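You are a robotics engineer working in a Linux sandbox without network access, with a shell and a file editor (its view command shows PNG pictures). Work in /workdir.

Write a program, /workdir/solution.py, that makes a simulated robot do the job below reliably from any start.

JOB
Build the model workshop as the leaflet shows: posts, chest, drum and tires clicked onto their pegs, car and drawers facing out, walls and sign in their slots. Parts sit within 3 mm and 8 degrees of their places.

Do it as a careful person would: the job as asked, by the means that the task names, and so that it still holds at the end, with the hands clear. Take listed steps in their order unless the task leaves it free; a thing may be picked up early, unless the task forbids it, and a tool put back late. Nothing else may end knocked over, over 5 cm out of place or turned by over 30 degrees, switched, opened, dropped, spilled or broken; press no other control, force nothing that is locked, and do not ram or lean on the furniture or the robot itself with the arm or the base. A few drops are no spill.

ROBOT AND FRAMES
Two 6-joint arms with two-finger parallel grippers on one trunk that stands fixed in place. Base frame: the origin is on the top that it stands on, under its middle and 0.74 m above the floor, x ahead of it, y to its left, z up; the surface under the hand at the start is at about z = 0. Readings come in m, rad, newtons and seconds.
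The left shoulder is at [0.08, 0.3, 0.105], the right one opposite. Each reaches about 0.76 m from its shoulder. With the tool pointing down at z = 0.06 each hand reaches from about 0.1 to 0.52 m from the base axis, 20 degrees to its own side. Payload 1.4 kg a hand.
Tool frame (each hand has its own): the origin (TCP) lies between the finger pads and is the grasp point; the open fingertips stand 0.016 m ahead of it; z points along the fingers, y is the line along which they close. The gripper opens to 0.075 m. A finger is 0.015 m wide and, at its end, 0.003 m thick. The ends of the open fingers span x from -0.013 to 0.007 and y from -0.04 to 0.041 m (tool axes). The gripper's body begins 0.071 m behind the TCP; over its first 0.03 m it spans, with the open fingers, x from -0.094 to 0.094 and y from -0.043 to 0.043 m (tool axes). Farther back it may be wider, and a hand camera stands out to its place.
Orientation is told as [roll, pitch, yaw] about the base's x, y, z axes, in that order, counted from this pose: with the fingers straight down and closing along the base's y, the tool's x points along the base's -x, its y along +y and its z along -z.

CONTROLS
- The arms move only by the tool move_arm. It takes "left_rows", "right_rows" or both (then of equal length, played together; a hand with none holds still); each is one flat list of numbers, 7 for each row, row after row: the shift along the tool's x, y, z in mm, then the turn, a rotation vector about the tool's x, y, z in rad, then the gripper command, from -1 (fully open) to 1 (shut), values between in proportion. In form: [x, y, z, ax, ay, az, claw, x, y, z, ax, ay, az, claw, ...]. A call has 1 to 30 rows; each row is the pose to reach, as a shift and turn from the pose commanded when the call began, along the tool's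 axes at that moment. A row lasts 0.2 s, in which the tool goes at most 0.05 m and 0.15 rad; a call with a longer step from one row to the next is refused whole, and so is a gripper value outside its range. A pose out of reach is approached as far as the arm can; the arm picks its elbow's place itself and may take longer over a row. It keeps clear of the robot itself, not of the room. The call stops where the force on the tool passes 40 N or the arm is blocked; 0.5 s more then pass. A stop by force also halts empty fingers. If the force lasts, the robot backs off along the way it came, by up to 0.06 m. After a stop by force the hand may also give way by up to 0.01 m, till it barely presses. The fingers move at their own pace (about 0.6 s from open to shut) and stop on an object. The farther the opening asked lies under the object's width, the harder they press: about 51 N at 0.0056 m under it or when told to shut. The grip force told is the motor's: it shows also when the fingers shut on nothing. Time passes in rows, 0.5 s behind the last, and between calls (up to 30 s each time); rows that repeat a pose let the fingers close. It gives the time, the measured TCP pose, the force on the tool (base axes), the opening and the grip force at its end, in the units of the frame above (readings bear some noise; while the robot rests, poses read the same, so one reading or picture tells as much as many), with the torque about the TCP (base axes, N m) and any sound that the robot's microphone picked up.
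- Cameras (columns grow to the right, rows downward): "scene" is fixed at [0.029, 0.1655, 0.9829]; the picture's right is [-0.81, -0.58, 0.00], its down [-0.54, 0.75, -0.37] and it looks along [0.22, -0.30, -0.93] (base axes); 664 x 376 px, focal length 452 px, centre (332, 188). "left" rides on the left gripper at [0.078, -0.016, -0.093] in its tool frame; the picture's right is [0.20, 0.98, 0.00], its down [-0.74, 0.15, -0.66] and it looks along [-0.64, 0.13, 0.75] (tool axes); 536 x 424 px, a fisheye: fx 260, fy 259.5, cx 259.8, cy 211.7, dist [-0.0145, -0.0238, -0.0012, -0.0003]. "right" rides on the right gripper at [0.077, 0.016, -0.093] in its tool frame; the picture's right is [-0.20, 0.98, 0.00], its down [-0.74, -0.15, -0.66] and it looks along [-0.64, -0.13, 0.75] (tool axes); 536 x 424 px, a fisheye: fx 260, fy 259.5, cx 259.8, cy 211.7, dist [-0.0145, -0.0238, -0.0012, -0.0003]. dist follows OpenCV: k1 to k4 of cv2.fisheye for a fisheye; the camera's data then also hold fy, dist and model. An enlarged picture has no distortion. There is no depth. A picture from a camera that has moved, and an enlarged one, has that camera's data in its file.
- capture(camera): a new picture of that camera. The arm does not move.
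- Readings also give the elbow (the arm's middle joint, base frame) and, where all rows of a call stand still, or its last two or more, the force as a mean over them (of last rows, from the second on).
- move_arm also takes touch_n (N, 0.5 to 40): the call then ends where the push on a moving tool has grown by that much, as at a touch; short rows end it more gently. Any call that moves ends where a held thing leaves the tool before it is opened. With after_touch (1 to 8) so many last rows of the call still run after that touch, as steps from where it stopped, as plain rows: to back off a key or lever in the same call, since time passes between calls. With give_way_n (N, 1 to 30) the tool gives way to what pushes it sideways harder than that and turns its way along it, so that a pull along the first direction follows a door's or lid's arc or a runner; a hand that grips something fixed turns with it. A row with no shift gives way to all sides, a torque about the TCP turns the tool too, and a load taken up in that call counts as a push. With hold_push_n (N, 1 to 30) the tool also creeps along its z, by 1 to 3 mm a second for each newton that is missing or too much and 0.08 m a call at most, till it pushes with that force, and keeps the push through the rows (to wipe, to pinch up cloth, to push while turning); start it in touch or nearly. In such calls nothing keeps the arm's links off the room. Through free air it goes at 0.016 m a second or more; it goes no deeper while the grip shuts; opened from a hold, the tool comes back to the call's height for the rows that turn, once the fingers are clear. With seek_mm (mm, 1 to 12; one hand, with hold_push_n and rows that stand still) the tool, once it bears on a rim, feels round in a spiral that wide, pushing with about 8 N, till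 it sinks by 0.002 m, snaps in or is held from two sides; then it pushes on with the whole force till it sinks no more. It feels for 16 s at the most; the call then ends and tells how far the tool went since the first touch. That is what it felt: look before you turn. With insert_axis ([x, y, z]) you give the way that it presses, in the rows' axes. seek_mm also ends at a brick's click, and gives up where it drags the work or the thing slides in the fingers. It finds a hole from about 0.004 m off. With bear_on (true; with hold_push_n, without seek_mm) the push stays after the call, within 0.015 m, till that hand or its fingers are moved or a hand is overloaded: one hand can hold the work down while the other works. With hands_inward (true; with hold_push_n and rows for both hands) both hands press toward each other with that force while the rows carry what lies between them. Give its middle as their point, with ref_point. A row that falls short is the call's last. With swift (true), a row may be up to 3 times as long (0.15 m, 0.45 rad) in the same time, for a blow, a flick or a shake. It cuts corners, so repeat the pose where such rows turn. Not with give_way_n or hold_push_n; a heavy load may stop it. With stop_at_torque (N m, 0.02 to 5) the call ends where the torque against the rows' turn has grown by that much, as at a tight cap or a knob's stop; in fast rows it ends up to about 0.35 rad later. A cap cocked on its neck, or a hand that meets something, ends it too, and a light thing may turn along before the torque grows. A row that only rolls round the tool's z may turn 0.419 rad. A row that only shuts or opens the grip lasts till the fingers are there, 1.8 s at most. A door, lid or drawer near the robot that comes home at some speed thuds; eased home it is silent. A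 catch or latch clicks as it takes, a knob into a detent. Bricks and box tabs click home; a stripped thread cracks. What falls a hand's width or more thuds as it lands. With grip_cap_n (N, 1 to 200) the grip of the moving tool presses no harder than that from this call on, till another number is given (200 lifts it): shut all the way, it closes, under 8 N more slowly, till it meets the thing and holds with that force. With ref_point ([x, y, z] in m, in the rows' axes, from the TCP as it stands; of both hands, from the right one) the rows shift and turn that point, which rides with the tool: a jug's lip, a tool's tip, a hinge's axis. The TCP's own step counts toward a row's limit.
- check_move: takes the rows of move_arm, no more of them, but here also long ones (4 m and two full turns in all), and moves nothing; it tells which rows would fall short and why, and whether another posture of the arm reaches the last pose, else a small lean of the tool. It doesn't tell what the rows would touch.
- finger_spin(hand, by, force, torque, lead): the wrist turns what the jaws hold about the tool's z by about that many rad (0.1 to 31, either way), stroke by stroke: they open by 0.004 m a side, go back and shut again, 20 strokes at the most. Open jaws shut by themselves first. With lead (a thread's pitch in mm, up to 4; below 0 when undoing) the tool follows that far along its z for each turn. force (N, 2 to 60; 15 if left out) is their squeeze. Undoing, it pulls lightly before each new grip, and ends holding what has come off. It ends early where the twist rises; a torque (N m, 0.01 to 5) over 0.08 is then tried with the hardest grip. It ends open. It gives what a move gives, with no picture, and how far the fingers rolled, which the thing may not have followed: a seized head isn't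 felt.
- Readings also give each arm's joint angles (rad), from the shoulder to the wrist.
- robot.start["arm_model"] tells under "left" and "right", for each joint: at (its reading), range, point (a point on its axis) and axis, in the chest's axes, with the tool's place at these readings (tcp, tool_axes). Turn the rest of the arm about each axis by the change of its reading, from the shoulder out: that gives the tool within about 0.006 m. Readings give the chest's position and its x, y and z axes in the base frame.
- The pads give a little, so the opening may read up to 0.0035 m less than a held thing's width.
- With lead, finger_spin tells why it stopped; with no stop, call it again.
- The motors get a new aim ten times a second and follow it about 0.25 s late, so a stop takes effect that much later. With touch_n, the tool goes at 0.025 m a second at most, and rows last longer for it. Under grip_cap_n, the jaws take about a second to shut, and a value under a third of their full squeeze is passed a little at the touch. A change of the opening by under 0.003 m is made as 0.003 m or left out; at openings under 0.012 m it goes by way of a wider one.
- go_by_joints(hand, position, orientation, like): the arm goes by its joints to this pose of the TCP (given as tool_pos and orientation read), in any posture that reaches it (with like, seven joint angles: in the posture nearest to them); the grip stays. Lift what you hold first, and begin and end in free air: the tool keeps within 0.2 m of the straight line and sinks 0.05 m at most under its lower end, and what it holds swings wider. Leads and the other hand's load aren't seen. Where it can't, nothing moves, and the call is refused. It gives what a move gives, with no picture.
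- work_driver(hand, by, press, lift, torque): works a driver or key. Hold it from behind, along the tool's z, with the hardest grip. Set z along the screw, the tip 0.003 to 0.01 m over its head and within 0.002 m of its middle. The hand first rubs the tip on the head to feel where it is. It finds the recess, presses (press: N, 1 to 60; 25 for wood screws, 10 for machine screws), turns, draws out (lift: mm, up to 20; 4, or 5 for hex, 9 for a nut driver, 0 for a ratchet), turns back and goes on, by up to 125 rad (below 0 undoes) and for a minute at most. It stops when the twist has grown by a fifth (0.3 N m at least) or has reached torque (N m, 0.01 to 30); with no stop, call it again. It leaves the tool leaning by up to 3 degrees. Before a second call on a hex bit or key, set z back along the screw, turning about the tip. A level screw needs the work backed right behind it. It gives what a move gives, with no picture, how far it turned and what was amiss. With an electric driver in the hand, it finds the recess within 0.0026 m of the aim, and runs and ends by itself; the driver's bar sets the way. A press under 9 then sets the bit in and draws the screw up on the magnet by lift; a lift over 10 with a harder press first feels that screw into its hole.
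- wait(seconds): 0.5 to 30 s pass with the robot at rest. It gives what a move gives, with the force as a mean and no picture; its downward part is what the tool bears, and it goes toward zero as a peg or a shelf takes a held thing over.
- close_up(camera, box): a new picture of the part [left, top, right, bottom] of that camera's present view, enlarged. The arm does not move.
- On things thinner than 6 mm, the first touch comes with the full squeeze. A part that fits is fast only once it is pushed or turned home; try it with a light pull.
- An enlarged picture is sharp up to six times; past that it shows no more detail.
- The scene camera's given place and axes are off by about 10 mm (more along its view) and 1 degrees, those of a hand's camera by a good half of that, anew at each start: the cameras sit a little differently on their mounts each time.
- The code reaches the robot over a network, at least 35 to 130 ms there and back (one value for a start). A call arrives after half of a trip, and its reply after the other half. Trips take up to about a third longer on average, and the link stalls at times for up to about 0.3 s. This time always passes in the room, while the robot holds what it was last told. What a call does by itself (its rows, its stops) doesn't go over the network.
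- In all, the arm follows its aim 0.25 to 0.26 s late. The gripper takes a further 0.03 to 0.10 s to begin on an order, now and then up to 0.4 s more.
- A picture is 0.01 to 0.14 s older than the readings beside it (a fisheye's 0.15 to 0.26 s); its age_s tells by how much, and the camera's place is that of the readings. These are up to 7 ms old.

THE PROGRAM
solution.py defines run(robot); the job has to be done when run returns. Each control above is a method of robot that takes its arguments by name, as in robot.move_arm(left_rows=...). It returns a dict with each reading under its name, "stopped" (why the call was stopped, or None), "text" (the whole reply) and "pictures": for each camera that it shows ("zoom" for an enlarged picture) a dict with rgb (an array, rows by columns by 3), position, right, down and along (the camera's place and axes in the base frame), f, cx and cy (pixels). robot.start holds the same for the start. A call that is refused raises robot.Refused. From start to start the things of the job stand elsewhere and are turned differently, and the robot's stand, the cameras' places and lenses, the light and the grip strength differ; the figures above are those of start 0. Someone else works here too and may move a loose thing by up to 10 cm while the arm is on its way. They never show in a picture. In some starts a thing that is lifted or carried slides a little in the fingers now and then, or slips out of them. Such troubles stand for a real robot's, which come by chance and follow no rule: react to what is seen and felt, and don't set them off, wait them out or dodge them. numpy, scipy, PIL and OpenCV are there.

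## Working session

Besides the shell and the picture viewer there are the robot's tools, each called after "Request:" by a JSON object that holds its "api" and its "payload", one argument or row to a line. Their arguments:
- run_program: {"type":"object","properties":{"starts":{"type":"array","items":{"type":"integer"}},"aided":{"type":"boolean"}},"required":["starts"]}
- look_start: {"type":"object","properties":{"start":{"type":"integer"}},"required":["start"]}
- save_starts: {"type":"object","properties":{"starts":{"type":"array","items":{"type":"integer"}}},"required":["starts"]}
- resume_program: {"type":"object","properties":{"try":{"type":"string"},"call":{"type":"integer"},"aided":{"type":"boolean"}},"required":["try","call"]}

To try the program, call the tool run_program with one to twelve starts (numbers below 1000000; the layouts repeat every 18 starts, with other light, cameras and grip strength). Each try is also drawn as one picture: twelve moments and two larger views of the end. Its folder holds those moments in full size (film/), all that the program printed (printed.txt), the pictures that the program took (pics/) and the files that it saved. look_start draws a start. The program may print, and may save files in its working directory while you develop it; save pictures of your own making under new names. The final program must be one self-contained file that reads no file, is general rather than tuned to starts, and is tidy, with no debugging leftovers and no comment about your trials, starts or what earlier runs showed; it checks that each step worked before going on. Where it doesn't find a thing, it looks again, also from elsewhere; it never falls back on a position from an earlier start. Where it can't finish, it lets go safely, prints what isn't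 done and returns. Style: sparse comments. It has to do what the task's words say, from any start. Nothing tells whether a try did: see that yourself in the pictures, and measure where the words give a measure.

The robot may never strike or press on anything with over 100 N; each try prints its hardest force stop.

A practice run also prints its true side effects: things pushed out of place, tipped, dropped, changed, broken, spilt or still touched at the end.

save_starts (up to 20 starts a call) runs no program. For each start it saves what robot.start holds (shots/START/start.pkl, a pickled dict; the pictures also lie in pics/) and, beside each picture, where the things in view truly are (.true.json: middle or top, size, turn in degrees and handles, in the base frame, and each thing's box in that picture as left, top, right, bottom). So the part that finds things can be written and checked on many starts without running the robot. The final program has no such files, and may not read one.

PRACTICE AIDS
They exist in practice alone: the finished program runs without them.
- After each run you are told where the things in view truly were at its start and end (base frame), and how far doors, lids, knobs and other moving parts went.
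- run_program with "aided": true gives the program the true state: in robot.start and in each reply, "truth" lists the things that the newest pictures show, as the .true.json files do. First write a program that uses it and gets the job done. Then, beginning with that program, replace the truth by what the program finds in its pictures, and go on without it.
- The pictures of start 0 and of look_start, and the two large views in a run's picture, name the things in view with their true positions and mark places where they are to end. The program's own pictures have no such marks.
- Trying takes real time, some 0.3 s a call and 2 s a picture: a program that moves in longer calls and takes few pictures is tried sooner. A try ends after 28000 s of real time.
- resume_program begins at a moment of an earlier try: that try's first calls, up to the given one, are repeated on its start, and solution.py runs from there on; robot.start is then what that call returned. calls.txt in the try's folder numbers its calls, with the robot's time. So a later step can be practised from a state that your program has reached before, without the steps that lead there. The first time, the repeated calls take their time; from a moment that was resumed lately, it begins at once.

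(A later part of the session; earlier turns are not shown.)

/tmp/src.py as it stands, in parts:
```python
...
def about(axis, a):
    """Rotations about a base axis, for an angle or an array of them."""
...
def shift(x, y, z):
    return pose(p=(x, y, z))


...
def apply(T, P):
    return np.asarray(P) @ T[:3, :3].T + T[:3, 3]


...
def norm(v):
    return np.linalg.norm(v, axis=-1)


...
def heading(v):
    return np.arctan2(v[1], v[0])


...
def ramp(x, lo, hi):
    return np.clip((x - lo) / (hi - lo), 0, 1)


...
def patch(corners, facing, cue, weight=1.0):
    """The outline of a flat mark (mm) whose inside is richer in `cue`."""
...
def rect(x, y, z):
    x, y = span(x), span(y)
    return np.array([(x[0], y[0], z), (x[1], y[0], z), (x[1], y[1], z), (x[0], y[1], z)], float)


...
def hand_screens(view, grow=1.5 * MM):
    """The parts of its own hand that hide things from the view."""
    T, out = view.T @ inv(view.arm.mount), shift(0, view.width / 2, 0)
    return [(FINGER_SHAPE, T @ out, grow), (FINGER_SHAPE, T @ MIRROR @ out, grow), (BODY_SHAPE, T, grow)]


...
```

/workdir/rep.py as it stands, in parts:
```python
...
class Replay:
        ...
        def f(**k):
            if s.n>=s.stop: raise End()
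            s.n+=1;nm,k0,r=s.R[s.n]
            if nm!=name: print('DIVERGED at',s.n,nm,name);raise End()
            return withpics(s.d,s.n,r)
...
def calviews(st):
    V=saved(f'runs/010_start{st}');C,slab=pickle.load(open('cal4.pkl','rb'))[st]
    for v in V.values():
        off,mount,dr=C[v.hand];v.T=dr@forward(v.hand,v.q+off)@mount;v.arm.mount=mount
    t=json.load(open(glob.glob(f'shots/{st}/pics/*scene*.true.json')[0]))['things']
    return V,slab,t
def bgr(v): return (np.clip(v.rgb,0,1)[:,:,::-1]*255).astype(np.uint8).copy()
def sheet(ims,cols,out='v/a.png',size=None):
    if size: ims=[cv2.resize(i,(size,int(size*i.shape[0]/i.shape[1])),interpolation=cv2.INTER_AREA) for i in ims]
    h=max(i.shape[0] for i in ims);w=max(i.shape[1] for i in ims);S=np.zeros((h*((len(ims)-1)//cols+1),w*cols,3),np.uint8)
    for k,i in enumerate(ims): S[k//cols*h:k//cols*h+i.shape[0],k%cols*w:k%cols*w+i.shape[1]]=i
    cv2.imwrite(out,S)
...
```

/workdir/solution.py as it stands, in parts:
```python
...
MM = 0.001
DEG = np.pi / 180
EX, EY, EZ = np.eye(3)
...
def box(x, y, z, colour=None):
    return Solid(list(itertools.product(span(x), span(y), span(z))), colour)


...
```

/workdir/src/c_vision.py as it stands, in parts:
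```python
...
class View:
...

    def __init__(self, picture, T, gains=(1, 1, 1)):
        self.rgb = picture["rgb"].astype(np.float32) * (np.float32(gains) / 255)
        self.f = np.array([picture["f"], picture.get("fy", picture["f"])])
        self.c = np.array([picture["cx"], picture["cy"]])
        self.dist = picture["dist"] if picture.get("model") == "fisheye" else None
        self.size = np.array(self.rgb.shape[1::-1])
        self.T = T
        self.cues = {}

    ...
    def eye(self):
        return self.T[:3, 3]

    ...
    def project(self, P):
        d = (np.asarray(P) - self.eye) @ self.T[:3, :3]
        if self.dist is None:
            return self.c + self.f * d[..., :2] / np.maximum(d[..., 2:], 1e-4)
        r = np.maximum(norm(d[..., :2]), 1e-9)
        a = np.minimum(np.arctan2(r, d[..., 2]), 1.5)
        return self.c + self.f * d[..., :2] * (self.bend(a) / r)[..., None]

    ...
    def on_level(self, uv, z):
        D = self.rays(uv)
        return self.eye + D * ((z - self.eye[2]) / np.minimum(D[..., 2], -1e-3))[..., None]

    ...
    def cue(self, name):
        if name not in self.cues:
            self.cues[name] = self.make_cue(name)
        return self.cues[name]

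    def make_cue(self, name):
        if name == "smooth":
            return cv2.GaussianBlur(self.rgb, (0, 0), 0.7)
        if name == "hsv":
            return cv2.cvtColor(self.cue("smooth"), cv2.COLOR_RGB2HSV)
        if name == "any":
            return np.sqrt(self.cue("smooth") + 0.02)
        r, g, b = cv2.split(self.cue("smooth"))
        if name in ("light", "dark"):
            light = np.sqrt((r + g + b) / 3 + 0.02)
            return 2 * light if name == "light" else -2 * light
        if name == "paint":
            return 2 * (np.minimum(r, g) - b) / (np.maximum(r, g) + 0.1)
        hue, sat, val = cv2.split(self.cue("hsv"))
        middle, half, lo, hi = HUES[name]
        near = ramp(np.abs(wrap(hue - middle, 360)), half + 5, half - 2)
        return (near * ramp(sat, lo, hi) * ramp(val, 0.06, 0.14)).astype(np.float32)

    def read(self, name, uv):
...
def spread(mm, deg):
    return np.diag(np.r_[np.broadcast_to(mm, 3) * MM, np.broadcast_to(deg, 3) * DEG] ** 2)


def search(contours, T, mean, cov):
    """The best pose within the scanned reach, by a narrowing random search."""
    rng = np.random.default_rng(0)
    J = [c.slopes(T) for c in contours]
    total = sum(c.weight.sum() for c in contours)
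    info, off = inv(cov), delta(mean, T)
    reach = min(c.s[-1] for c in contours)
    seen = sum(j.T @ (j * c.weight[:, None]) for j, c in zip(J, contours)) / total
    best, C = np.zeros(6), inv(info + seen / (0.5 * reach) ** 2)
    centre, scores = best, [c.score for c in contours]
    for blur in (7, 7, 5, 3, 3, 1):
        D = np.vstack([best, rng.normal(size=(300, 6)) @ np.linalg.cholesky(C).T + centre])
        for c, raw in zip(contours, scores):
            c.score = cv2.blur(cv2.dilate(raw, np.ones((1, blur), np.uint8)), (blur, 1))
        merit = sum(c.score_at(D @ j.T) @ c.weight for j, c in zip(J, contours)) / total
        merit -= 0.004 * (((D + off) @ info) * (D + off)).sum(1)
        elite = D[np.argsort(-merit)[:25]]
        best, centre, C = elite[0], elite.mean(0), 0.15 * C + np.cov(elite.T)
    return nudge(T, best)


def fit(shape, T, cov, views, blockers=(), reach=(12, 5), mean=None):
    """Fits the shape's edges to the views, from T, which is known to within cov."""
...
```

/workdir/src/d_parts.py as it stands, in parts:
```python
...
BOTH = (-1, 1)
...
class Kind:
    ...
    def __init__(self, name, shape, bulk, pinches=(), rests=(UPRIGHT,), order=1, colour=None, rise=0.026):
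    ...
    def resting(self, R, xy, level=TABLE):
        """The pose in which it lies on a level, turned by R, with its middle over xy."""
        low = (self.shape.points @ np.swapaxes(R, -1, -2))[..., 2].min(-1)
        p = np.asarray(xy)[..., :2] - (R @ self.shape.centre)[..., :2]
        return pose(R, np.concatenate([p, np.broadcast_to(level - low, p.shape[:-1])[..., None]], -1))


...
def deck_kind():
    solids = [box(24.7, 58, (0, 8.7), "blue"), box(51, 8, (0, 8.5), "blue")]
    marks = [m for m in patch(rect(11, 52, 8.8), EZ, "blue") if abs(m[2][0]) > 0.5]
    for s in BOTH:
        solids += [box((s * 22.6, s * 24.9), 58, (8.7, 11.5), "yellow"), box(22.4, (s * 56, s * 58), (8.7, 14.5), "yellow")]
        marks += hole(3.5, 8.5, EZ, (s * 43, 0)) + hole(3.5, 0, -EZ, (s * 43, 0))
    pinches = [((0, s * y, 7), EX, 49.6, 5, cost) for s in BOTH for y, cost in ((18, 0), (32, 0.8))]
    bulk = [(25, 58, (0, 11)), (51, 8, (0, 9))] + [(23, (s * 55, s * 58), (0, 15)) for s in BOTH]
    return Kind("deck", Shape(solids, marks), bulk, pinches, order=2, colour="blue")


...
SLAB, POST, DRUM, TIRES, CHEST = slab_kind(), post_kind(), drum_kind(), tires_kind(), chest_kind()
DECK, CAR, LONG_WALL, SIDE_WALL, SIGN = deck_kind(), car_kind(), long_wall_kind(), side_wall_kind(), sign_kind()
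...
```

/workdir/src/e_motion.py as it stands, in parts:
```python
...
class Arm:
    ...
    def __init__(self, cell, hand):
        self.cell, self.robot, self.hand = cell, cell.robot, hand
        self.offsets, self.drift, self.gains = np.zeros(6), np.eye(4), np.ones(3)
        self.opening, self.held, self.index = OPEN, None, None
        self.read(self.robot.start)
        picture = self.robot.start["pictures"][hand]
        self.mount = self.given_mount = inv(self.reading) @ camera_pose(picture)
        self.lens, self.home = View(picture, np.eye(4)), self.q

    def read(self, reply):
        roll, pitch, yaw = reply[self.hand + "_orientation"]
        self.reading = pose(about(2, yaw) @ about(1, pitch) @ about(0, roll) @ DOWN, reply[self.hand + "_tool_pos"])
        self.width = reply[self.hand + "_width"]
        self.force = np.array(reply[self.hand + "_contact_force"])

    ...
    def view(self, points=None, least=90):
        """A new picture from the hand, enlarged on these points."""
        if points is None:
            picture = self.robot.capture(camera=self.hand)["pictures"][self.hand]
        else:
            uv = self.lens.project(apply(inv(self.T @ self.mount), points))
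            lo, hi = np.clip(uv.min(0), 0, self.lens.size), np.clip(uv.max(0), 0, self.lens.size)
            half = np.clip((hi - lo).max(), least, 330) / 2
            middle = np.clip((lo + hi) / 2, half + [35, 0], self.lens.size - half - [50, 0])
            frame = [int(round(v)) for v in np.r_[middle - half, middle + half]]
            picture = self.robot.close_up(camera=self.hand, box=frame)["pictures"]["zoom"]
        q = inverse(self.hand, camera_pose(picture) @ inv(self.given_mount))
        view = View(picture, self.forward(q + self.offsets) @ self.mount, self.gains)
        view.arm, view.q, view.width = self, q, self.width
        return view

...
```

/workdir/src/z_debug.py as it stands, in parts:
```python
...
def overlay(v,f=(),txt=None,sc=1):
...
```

View /workdir/v/a.png

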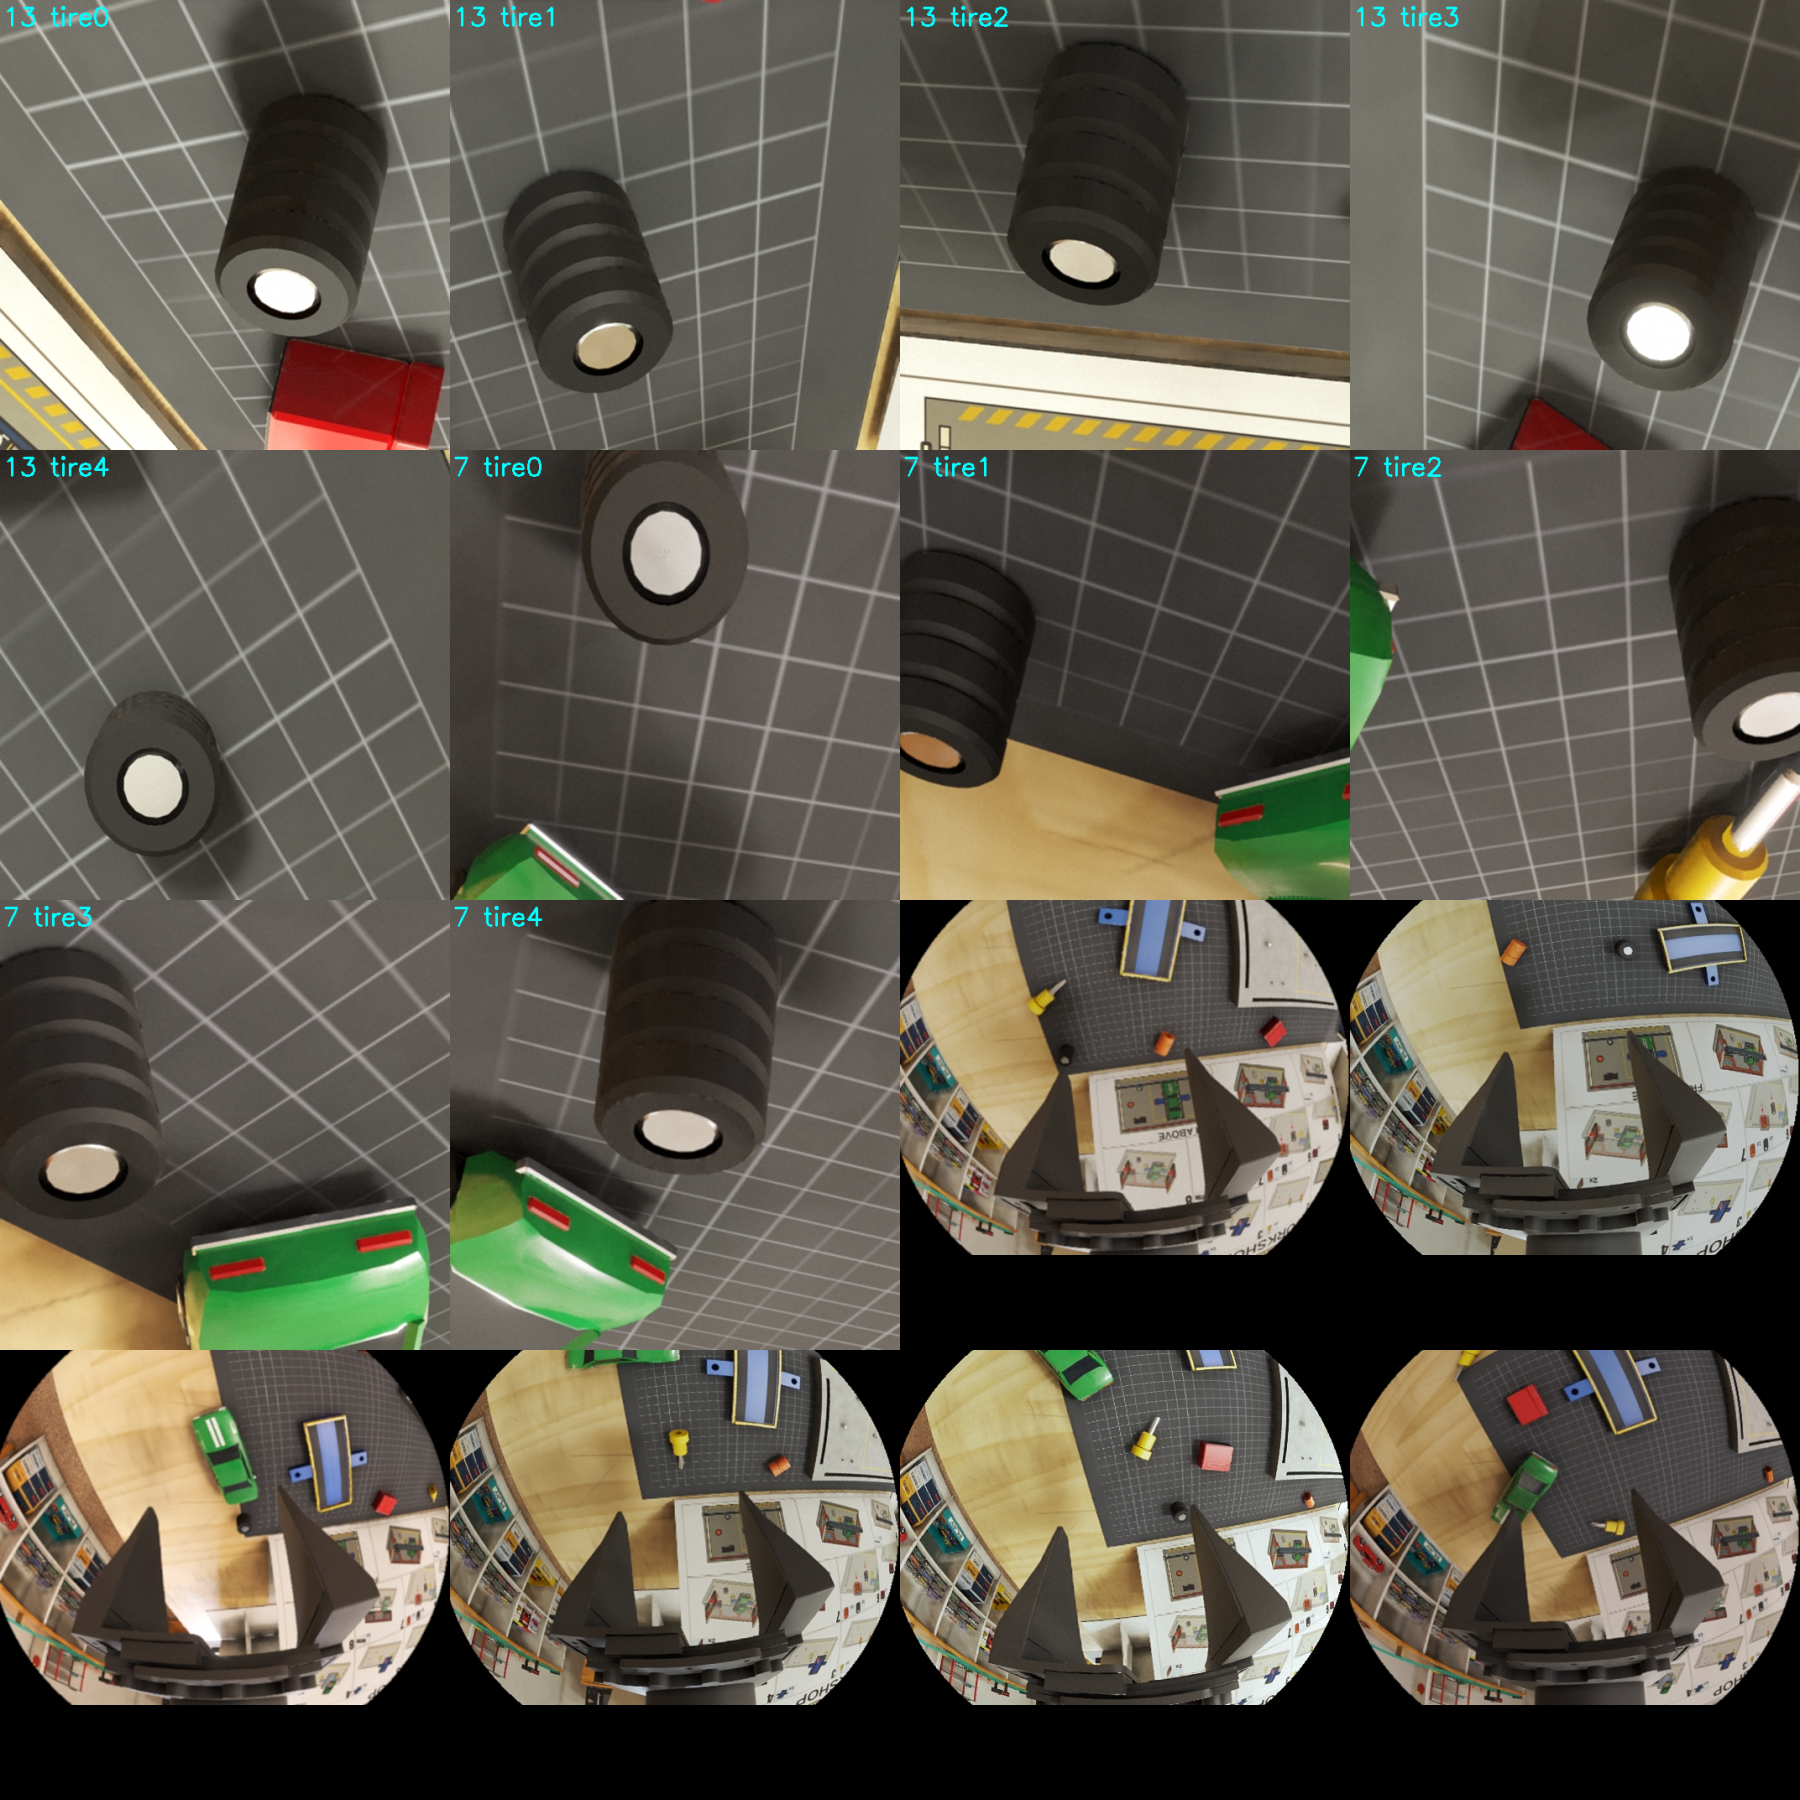

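```bash
cd /workdir && python3 - <<'E'
import re
def sub(f,a,b,n=1):
    s=open(f).read();assert s.count(a)>=1,(f,a);open(f,'w').write(s.replace(a,b) if n==0 else s.replace(a,b,n))
sub('src/c_vision.py','def __init__(self, picture, T, gains=(1, 1, 1)):\n        self.rgb = picture["rgb"].astype(np.float32) * (np.float32(gains) / 255)','def __init__(self, picture, T):\n        self.rgb = picture["rgb"].astype(np.float32) / 255')
sub('src/e_motion.py','self.offsets, self.drift, self.gains = np.zeros(6), np.eye(4), np.ones(3)','self.offsets, self.drift = np.zeros(6), np.eye(4)')
sub('src/e_motion.py',' @ self.mount, self.gains)',' @ self.mount)')
sub('src/c_vision.py','''def search(contours''','''def about_point(cov, T, point, axes=np.eye(3)):
    """The covariance of the pose T, from one that holds for turns about a point, along the given axes."""
    A = np.kron(np.eye(2), axes)
    A[:3, 3:] = np.cross(np.eye(3), T[:3, 3] - point).T @ axes
    return A @ cov @ A.T


def search(contours''')
sub('src/c_vision.py','''        hue, sat, val = cv2.split(self.cue("hsv"))
''','''        hue, sat, val = cv2.split(self.cue("hsv"))
        if name == "rubber":
            around = cv2.medianBlur(np.uint8(cv2.resize(val, (64, 64), interpolation=cv2.INTER_AREA) * 255), 41)
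            return ramp(255 * val / (cv2.resize(around, val.shape[::-1]) + 1.0), 0.95, 0.6).astype(np.float32)
''')
sub('src/d_parts.py','''    solids = [box(24.7, 58, (0, 8.7), "blue"), box(51, 8, (0, 8.5), "blue")]
    marks = [m for m in patch(rect(11, 52, 8.8), EZ, "blue") if abs(m[2][0]) > 0.5]
    for s in BOTH:
        solids += [box((s * 22.6, s * 24.9), 58, (8.7, 11.5), "yellow"), box(22.4, (s * 56, s * 58), (8.7, 14.5), "yellow")]
''','''    solids, marks = [box(24.7, 58, (0, 8.7), "any"), box(11, 56, (8.6, 8.8), "blue")], []
    for s in BOTH:
        solids += [box((s * 24.5, s * 51), 8, (0, 8.5), "blue"), box((s * 22.6, s * 24.9), 58, (8.7, 11.5), "yellow"),
                   box(22.4, (s * 56, s * 58), (8.7, 14.5), "yellow")]
''')
E
cat > src/i_find.py <<'E'


# ---------------------------------------------------------------- finding the parts

def apart(kind, A, B):
    """The distance and the angle between two poses of a part, given its symmetry."""
    traces = ((A @ kind.turns)[:, :3, :3] * B[:3, :3]).sum((1, 2))
    angle = np.arccos(np.clip((traces.max() - 1) / 2 if kind.order else A[:3, 2] @ B[:3, 2], -1, 1))
    return norm(apply(A, kind.shape.centre) - apply(B, kind.shape.centre)), angle


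def guesses(kind, view, spot, level, count=10):
    """Distinct resting poses near the spot whose outline covers the most of the part's colour."""
    cover = cv2.resize(2 * view.cue(kind.colour) - 1, None, fx=0.25, fy=0.25, interpolation=cv2.INTER_AREA)
    reach = int((0.01 + 0.25 * kind.shape.radius) * view.f[0] / norm(spot - view.eye) / 4) + 1
    padded, rated = np.pad(cover, reach), []
    painted = [s for s in kind.shape.solids if s.colour == kind.colour] or kind.shape.solids
    for rest in kind.rests:
        for yaw in np.arange(0, 360, 10 if kind.order or abs(rest[2, 2]) < 0.9 else 360) * DEG:
            T, outline = kind.resting(about(2, yaw) @ rest, spot, level), np.zeros_like(cover)
            for s in painted:
                cv2.fillConvexPoly(outline, cv2.convexHull(np.int32(view.project(apply(T, s.points)) * 4 - 8)), 1, shift=4)
            _, merit, _, at = cv2.minMaxLoc(cv2.matchTemplate(padded, outline, cv2.TM_CCORR))
            middle = apply(T, kind.shape.centre)
            moved = view.on_level(view.project(middle) + 4 * (np.array(at) - reach), middle[2])
            rated.append((merit, shift(*(moved - middle)) @ T))
    kept = []
    for _, T in sorted(rated, key=lambda r: -r[0]):
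        if len(kept) < count and all(apart(kind, T, other)[1] > 40 * DEG for other in kept):
            kept.append(T)
    return kept


def evidence(found):
    """How many more edge points speak for a fit than against it."""
    return found.count * (1 - 0.4 / max(found.share, 0.01))
E
cat > t23.py <<'E'
from rep import *
KN={'tire':(TIRES,'stack'),'post':(POST,'post'),'drum':(DRUM,'drum'),'ches':(CHEST,'chest'),'deck':(DECK,'deck'),'coup':(CAR,'coupe')}
ims=[]
for st in (13,7,0):
    V,slab,t=calviews(st)
    for n,v in V.items():
        if n[:4] in KN and (len(sys.argv)<2 or n[:4] in sys.argv):
            k,nm=KN[n[:4]];tr=[x for x in t if nm in x['name']]
            if not tr: continue
            spot=np.array(tr[0]['centre']);t0=time.time();G=guesses(k,v,spot,0.0015);t1=time.time()
            px=v.f[0]/norm(spot-v.eye)*MM
            F=[fit(k.shape,T,about_point(spread((3,3,1.2),(4,4,8)),T,apply(T,k.shape.centre)),[v],hand_screens(v),(max(4*px,8),max(1.5*px,7),5,3)) for T in G]
            o=np.argsort([-evidence(f) for f in F])
            print(st,n,f'{t1-t0:.2f} {time.time()-t1:.2f}',' | '.join(f'{i}: {evidence(F[i]):.0f} {F[i].share:.2f} up{F[i].T[2,:3].round(1)} {heading(F[i].T[:3,2] if abs(F[i].T[2,2])<.5 else F[i].T[:3,0])/DEG:.0f}' for i in o[:3]))
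            ims.append(overlay(v,F[o[0]],f'{st} {n}'))
sheet(ims,9,'v/a.png',220)
E
OMP_NUM_THREADS=1 python3 t23.py
```

```text
13 tire0 0.07 0.17 7: -21 0.29 up[-1.  0. -0.] 154 | 8: -25 0.26 up[-1. -0.  0.] -24 | 1: -49 0.17 up[-1. -0.  0.] 70
13 tire1 0.06 0.18 1: 120 0.79 up[ 0.  -0.1  1. ] -2 | 0: 75 0.72 up[ 0.  0. -1.] 0 | 2: 23 0.50 up[-1.   0.   0.1] -79
13 tire2 0.06 0.17 0: 91 0.68 up[ 0. -0.  1.] -6 | 1: 45 0.58 up[ 0.  0. -1.] -2 | 2: -31 0.27 up[-1. -0. -0.] -24
13 tire3 0.06 0.19 0: 99 0.71 up[0. 0. 1.] -3 | 1: 65 0.67 up[ 0.  0. -1.] -3 | 3: -2 0.39 up[-1.  -0.  -0.1] 80
13 tire4 0.06 0.17 3: 101 0.83 up[ 0. -0.  1.] -4 | 2: 24 0.55 up[ 0.  0. -1.] -2 | 9: -6 0.36 up[-1. -0. -0.] -0
13 post0 0.06 0.17 0: 62 0.69 up[-1.   0.  -0.2] -3 | 2: -39 0.16 up[-0. -0.  1.] 0 | 1: -40 0.12 up[-1.   0.  -0.1] 161
13 post1 0.07 0.17 6: -42 0.08 up[-1.   0.  -0.1] 32 | 3: -56 0.07 up[-1.  -0.  -0.1] -11 | 4: -71 0.13 up[-1.  0. -0.] 94
13 post2 0.07 0.17 0: 73 0.68 up[-1.   0.  -0.2] -8 | 1: -43 0.18 up[-1.  -0.  -0.1] 166 | 5: -45 0.15 up[-1.  -0.  -0.2] -155
13 post3 0.06 0.13 0: 54 0.67 up[-1.  -0.  -0.2] 4 | 2: -20 0.27 up[-1.  0. -0.] 175 | 6: -30 0.14 up[-1.  -0.  -0.1] 92
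13 post4 0.06 0.14 0: 44 0.63 up[-1.  -0.1 -0.1] -0 | 1: -43 0.08 up[-1.  -0.  -0.1] 168 | 2: -54 0.11 up[-1.   0.  -0.2] -49
13 drum0 0.07 0.31 1: 91 0.65 up[-1.  0.  0.] -42 | 0: 46 0.54 up[-1.  0. -0.] 138 | 5: -28 0.25 up[ 0.1 -0.   1. ] 2
13 drum1 0.09 0.50 0: 70 0.63 up[-1.  0. -0.] -43 | 1: 38 0.50 up[-1. -0. -0.] 137 | 3: -40 0.27 up[-1.  0. -0.] -25
13 drum2 0.11 0.50 1: 119 0.71 up[-1.  -0.1 -0. ] -43 | 0: 58 0.59 up[-1.  0.  0.] 138 | 6: -35 0.20 up[-1.   0.  -0.1] 56
13 drum3 0.11 0.44 0: 91 0.70 up[-1. -0. -0.] -43 | 1: 65 0.60 up[-1.  0.  0.] 136 | 2: -30 0.30 up[-1.  -0.  -0.2] -58
13 drum4 0.10 0.54 3: 108 0.69 up[-1.  0. -0.] -42 | 2: 55 0.59 up[-1. -0. -0.] 139 | 1: -27 0.32 up[ 0.1 -0.1  1. ] 5
13 deck0 0.09 0.40 0: 452 0.94 up[-0.  0.  1.] 96 | 1: -279 0.07 up[ 0. -0.  1.] 10 | 3: -296 0.07 up[ 0. -0.  1.] 62
13 deck1 0.08 0.44 0: 597 0.94 up[-0.  0.  1.] 96 | 2: -262 0.10 up[-0.  -0.1  1. ] 146 | 3: -281 0.06 up[0.  0.1 1. ] 64
13 deck2 0.08 0.37 0: 355 0.73 up[-0.  0.  1.] 96 | 2: -229 0.14 up[-0.   0.1  1. ] 153 | 1: -290 0.10 up[ 0.  -0.1  1. ] 32
13 deck3 0.09 0.48 0: 563 0.89 up[-0.  0.  1.] 96 | 2: -232 0.13 up[0.  0.1 1. ] 10 | 1: -246 0.14 up[0.  0.1 1. ] 65
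13 deck4 0.08 0.46 0: 386 0.77 up[-0. -0.  1.] 96 | 1: -259 0.17 up[ 0.1 -0.1  1. ] 0 | 2: -321 0.07 up[ 0. -0.  1.] 145
13 coupe0 0.09 0.45 1: 218 0.71 up[-0. -0.  1.] 179 | 0: 20 0.43 up[0. 0. 1.] -1 | 5: -163 0.08 up[-0.  0.  1.] 145
13 coupe1 0.10 0.37 0: 202 0.74 up[ 0. -0.  1.] 180 | 7: -63 0.21 up[-0.1 -0.   1. ] -82 | 1: -81 0.27 up[ 0.  -0.1  1. ] -3
13 coupe2 0.08 0.39 0: 169 0.69 up[-0. -0.  1.] 180 | 1: -10 0.38 up[0. 0. 1.] -0 | 4: -135 0.17 up[ 0. -0.  1.] 91
13 coupe3 0.09 0.42 1: 149 0.63 up[ 0. -0.  1.] 180 | 3: -110 0.13 up[ 0. -0.  1.] -47 | 0: -112 0.23 up[ 0.1 -0.   1. ] -3
13 coupe4 0.09 0.35 1: 166 0.68 up[ 0. -0.  1.] 179 | 7: -98 0.12 up[-0.  0.  1.] -95 | 0: -110 0.22 up[0. 0. 1.] -1
7 tire0 0.08 0.17 5: -15 0.20 up[-1.  -0.  -0.1] -176 | 4: -18 0.15 up[-1.   0.   0.1] 3 | 8: -21 0.08 up[-1.  0.  0.] 41
7 tire1 0.08 0.22 1: 66 0.71 up[-0.  -0.1  1. ] 3 | 0: 41 0.66 up[-0. -0. -1.] -1 | 5: 26 0.63 up[-1.  0. -0.] 2
7 tire2 0.08 0.27 8: 39 0.58 up[-0.  0.  1.] 2 | 6: 12 0.47 up[-1. -0.  0.] 100 | 9: 7 0.44 up[-0. -0. -1.] 0
7 tire3 0.09 0.23 4: -13 0.27 up[-1.   0.   0.1] -179 | 6: -21 0.13 up[-1. -0. -0.] -110 | 0: -33 0.13 up[-1.  0. -0.] -162
7 tire4 0.09 0.29 0: 75 0.61 up[0. 0. 1.] 1 | 1: 31 0.52 up[-0.  0. -1.] -0 | 3: -23 0.31 up[-1. -0.  0.] 10
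7 chest0 0.38 0.49 7: 25 0.47 up[ 1.  -0.1 -0. ] 157 | 4: 24 0.47 up[-1.   0.1 -0. ] 157 | 6: 22 0.46 up[1.  0.1 0. ] -23
7 chest1 0.47 0.31 2: 183 0.79 up[-0. -1. -0.] -114 | 1: 181 0.78 up[ 0.  1. -0.] -114 | 0: -5 0.39 up[-0.   1.   0.1] 66
7 chest2 0.31 0.31 9: -25 0.35 up[-0.  -1.   0.1] -23 | 8: -39 0.31 up[-0.   1.  -0.1] 156 | 2: -101 0.15 up[ 0. -1.  0.] -153
7 chest3 0.31 0.40 2: 69 0.50 up[-0. -1. -0.] -112 | 1: 63 0.49 up[ 0.  1. -0.] -113 | 0: -4 0.39 up[-0.   1.   0.1] 68
7 chest4 0.31 0.44 2: 49 0.51 up[ 0.  -1.   0.1] 69 | 1: 49 0.52 up[-0.   1.   0.1] 69 | 0: -100 0.21 up[-0.1  1.   0. ] -104
7 deck0 0.07 0.25 0: 394 0.86 up[0. 0. 1.] 96 | 3: -269 0.05 up[-0.  0.  1.] 57 | 1: -280 0.07 up[ 0. -0.  1.] 10
7 deck1 0.05 0.31 0: 462 0.87 up[-0.  0.  1.] 96 | 1: -263 0.14 up[0.1 0.1 1. ] 13 | 3: -303 0.06 up[0. 0. 1.] 61
7 deck2 0.06 0.31 0: 376 0.74 up[-0.  0.  1.] 96 | 2: -298 0.04 up[-0.  0.  1.] 150 | 1: -327 0.13 up[ 0. -0.  1.] 4
7 deck3 0.05 0.22 0: 349 0.75 up[-0.  0.  1.] 96 | 1: -205 0.08 up[-0.  -0.1  1. ] 36 | 2: -309 0.09 up[-0.   0.1  1. ] 159
7 deck4 0.05 0.25 0: 463 0.93 up[-0.  0.  1.] 96 | 1: -203 0.15 up[-0.  0.  1.] 6 | 2: -243 0.07 up[-0. -0.  1.] 58
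7 coupe0 0.06 0.21 1: 272 0.81 up[ 0. -0.  1.] 58 | 0: -8 0.39 up[-0.  0.  1.] -122 | 7: -83 0.05 up[0. 0. 1.] -31
7 coupe1 0.06 0.23 1: 156 0.75 up[0. 0. 1.] 58 | 0: 13 0.43 up[-0. -0.  1.] -122 | 5: -78 0.10 up[-0.1 -0.   1. ] 6
7 coupe2 0.06 0.23 0: -101 0.21 up[-0.1  0.   1. ] 62 | 2: -138 0.12 up[-0.  0.  1.] 152 | 3: -143 0.11 up[ 0. -0.  1.] -34
7 coupe3 0.05 0.21 0: 5 0.42 up[-0.  -0.1  1. ] -128 | 1: -41 0.30 up[-0.  -0.1  1. ] 64 | 4: -89 0.15 up[-0.1  0.1  1. ] 11
7 coupe4 0.06 0.20 0: -107 0.13 up[0.1 0.  1. ] -107 | 1: -109 0.19 up[-0. -0.  1.] 58 | 6: -124 0.11 up[0. 0. 1.] 148
0 post0 0.06 0.22 0: 40 0.57 up[-1.  -0.  -0.3] 15 | 7: -56 0.12 up[-1.   0.  -0.2] 113 | 5: -67 0.16 up[-1.  -0.  -0.1] -173
0 post1 0.07 0.21 0: 102 0.66 up[-1.  -0.  -0.1] 13 | 4: -55 0.20 up[-1.  0. -0.] -157 | 2: -100 0.09 up[-1.  -0.  -0.1] 152
0 post2 0.08 0.19 2: 57 0.62 up[-1.   0.  -0.2] 14 | 0: -64 0.12 up[-1.  -0.  -0.1] 131 | 4: -75 0.18 up[0. 0. 1.] 4
0 post3 0.06 0.17 0: -42 0.19 up[-1.   0.  -0.1] -4 | 2: -45 0.16 up[-1.   0.  -0.2] 29 | 5: -54 0.13 up[-1.  -0.  -0.1] 93
0 post4 0.09 0.16 3: -41 0.05 up[-0. -0.  1.] -1 | 0: -42 0.14 up[-1.   0.  -0.3] 40 | 1: -55 0.15 up[-1.  0. -0.] -1
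0 deck0 0.06 0.24 0: 373 0.87 up[-0.  0.  1.] 69 | 1: -225 0.11 up[ 0. -0.  1.] 159 | 2: -278 0.04 up[-0.  0.  1.] 21
0 deck1 0.05 0.29 0: 330 0.70 up[-0.  0.  1.] 69 | 1: -236 0.16 up[0. 0. 1.] 159 | 2: -237 0.12 up[0. 0. 1.] 110
0 deck2 0.06 0.30 0: 476 0.92 up[-0.  0.  1.] 69 | 3: -239 0.10 up[-0. -0.  1.] 121 | 1: -305 0.10 up[-0.  0.  1.] 160
0 deck3 0.05 0.31 0: 381 0.74 up[-0. -0.  1.] 69 | 2: -275 0.10 up[0. 0. 1.] 109 | 3: -279 0.10 up[ 0. -0.  1.] 21
0 deck4 0.05 0.31 0: 526 0.87 up[-0.  0.  1.] 69 | 1: -276 0.11 up[ 0.  -0.1  1. ] 159 | 3: -314 0.07 up[0.  0.1 1. ] 18
0 coupe0 0.05 0.25 1: 192 0.73 up[-0.  0.  1.] -7 | 0: 21 0.44 up[-0. -0.  1.] 173 | 6: -172 0.09 up[-0. -0.  1.] 83
0 coupe1 0.06 0.25 1: -58 0.28 up[ 0.1 -0.   1. ] -2 | 0: -86 0.24 up[0.  0.1 1. ] 171 | 3: -147 0.09 up[-0.1 -0.   1. ] -146
0 coupe2 0.06 0.22 1: -89 0.22 up[-0.1  0.   1. ] -9 | 0: -94 0.21 up[0. 0. 1.] 169 | 7: -104 0.15 up[-0.1  0.   1. ] 87
0 coupe3 0.06 0.25 3: -55 0.29 up[ 0. -0.  1.] -10 | 2: -114 0.22 up[-0.1  0.   1. ] 171 | 5: -136 0.14 up[ 0.1 -0.1  1. ] 82
0 coupe4 0.06 0.26 0: 164 0.64 up[-0.  0.  1.] -8 | 1: -153 0.13 up[-0.1 -0.   1. ] 169 | 4: -154 0.06 up[-0.1  0.   1. ] 132
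```

View /workdir/v/a.png

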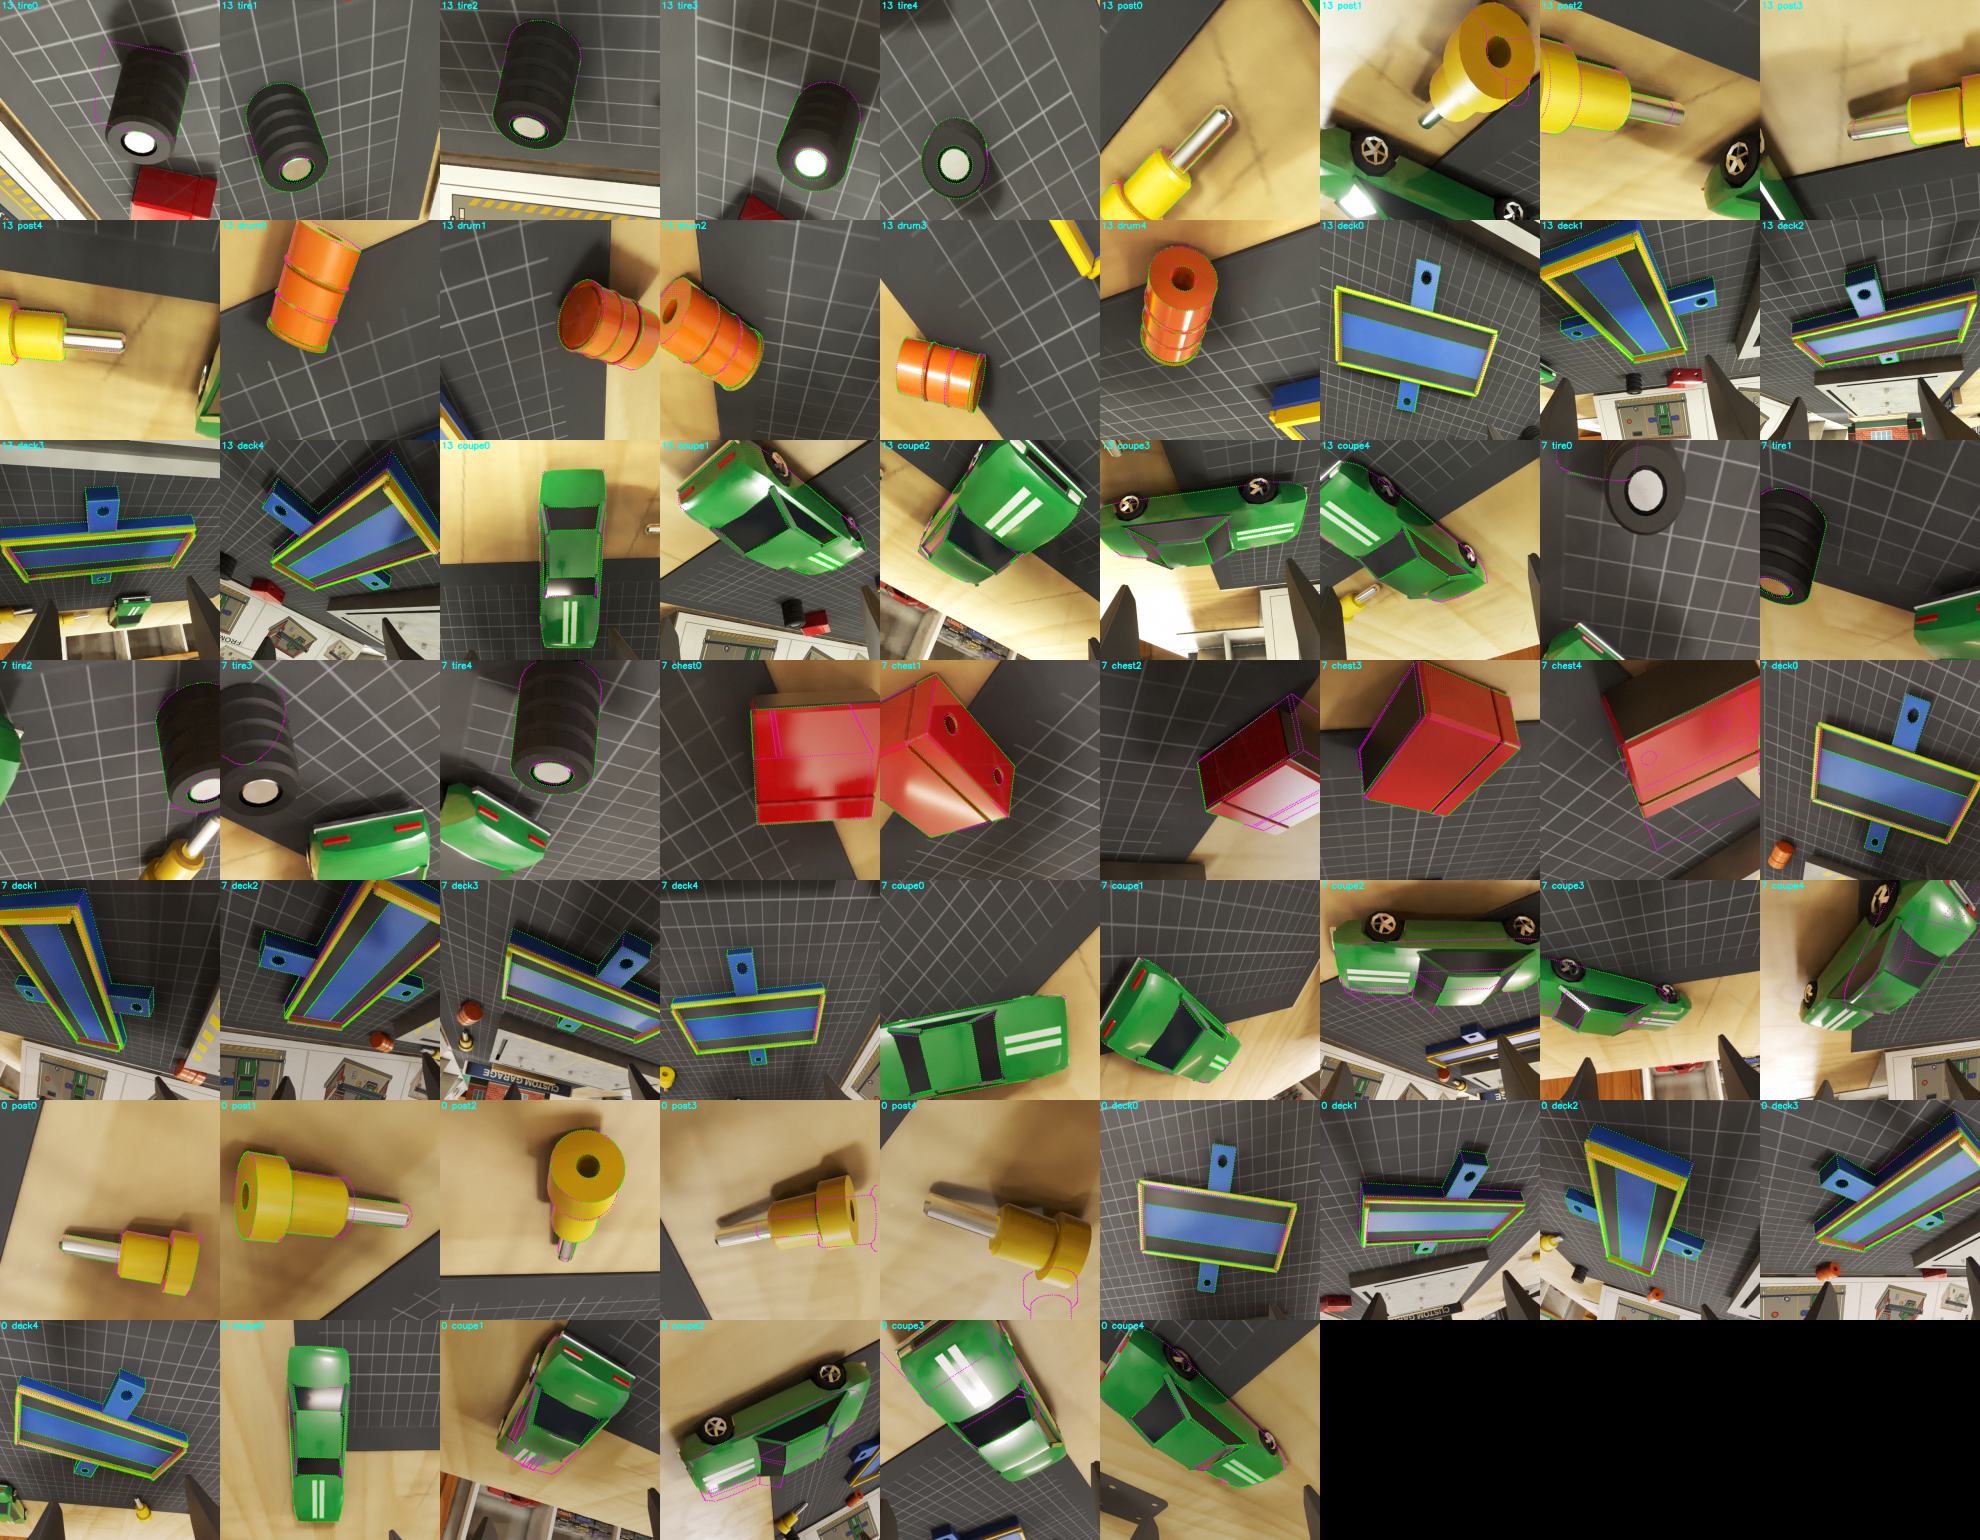

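```bash
cd /workdir && cat > t24.py <<'E'
from rep import *
H=np.zeros((300,900,3),np.uint8)
ims=[]
for st in (13,0):
    V,slab,t=calviews(st)
    for n,v in V.items():
        if n[:4] in('post',) or n in('deck0','deck2','coupe2'):
            h=v.cue('hsv')[::3,::3].reshape(-1,3);h=h[(h[:,0]<80)&(h[:,2]>0.25)]
            A=np.histogram2d(h[:,1],h[:,0],bins=(50,60),range=((0,1),(10,70)))[0]
            im=cv2.applyColorMap(cv2.resize(np.uint8(np.clip(np.log1p(A)*40,0,255))[::-1],(240,200),interpolation=0),cv2.COLORMAP_INFERNO)
            for k in range(10,70,10): cv2.line(im,((k-10)*4,0),((k-10)*4,200),(90,90,90));cv2.putText(im,str(k),((k-10)*4,195),0,.35,(255,255,255))
            for k in range(1,5): cv2.line(im,(0,k*40),(240,k*40),(90,90,90))
            ims.append(np.vstack([cv2.resize(bgr(v),(240,240)),im]))
sheet(ims,8,'v/a.png')
E
python3 t24.py
```

```text
(no output)
```

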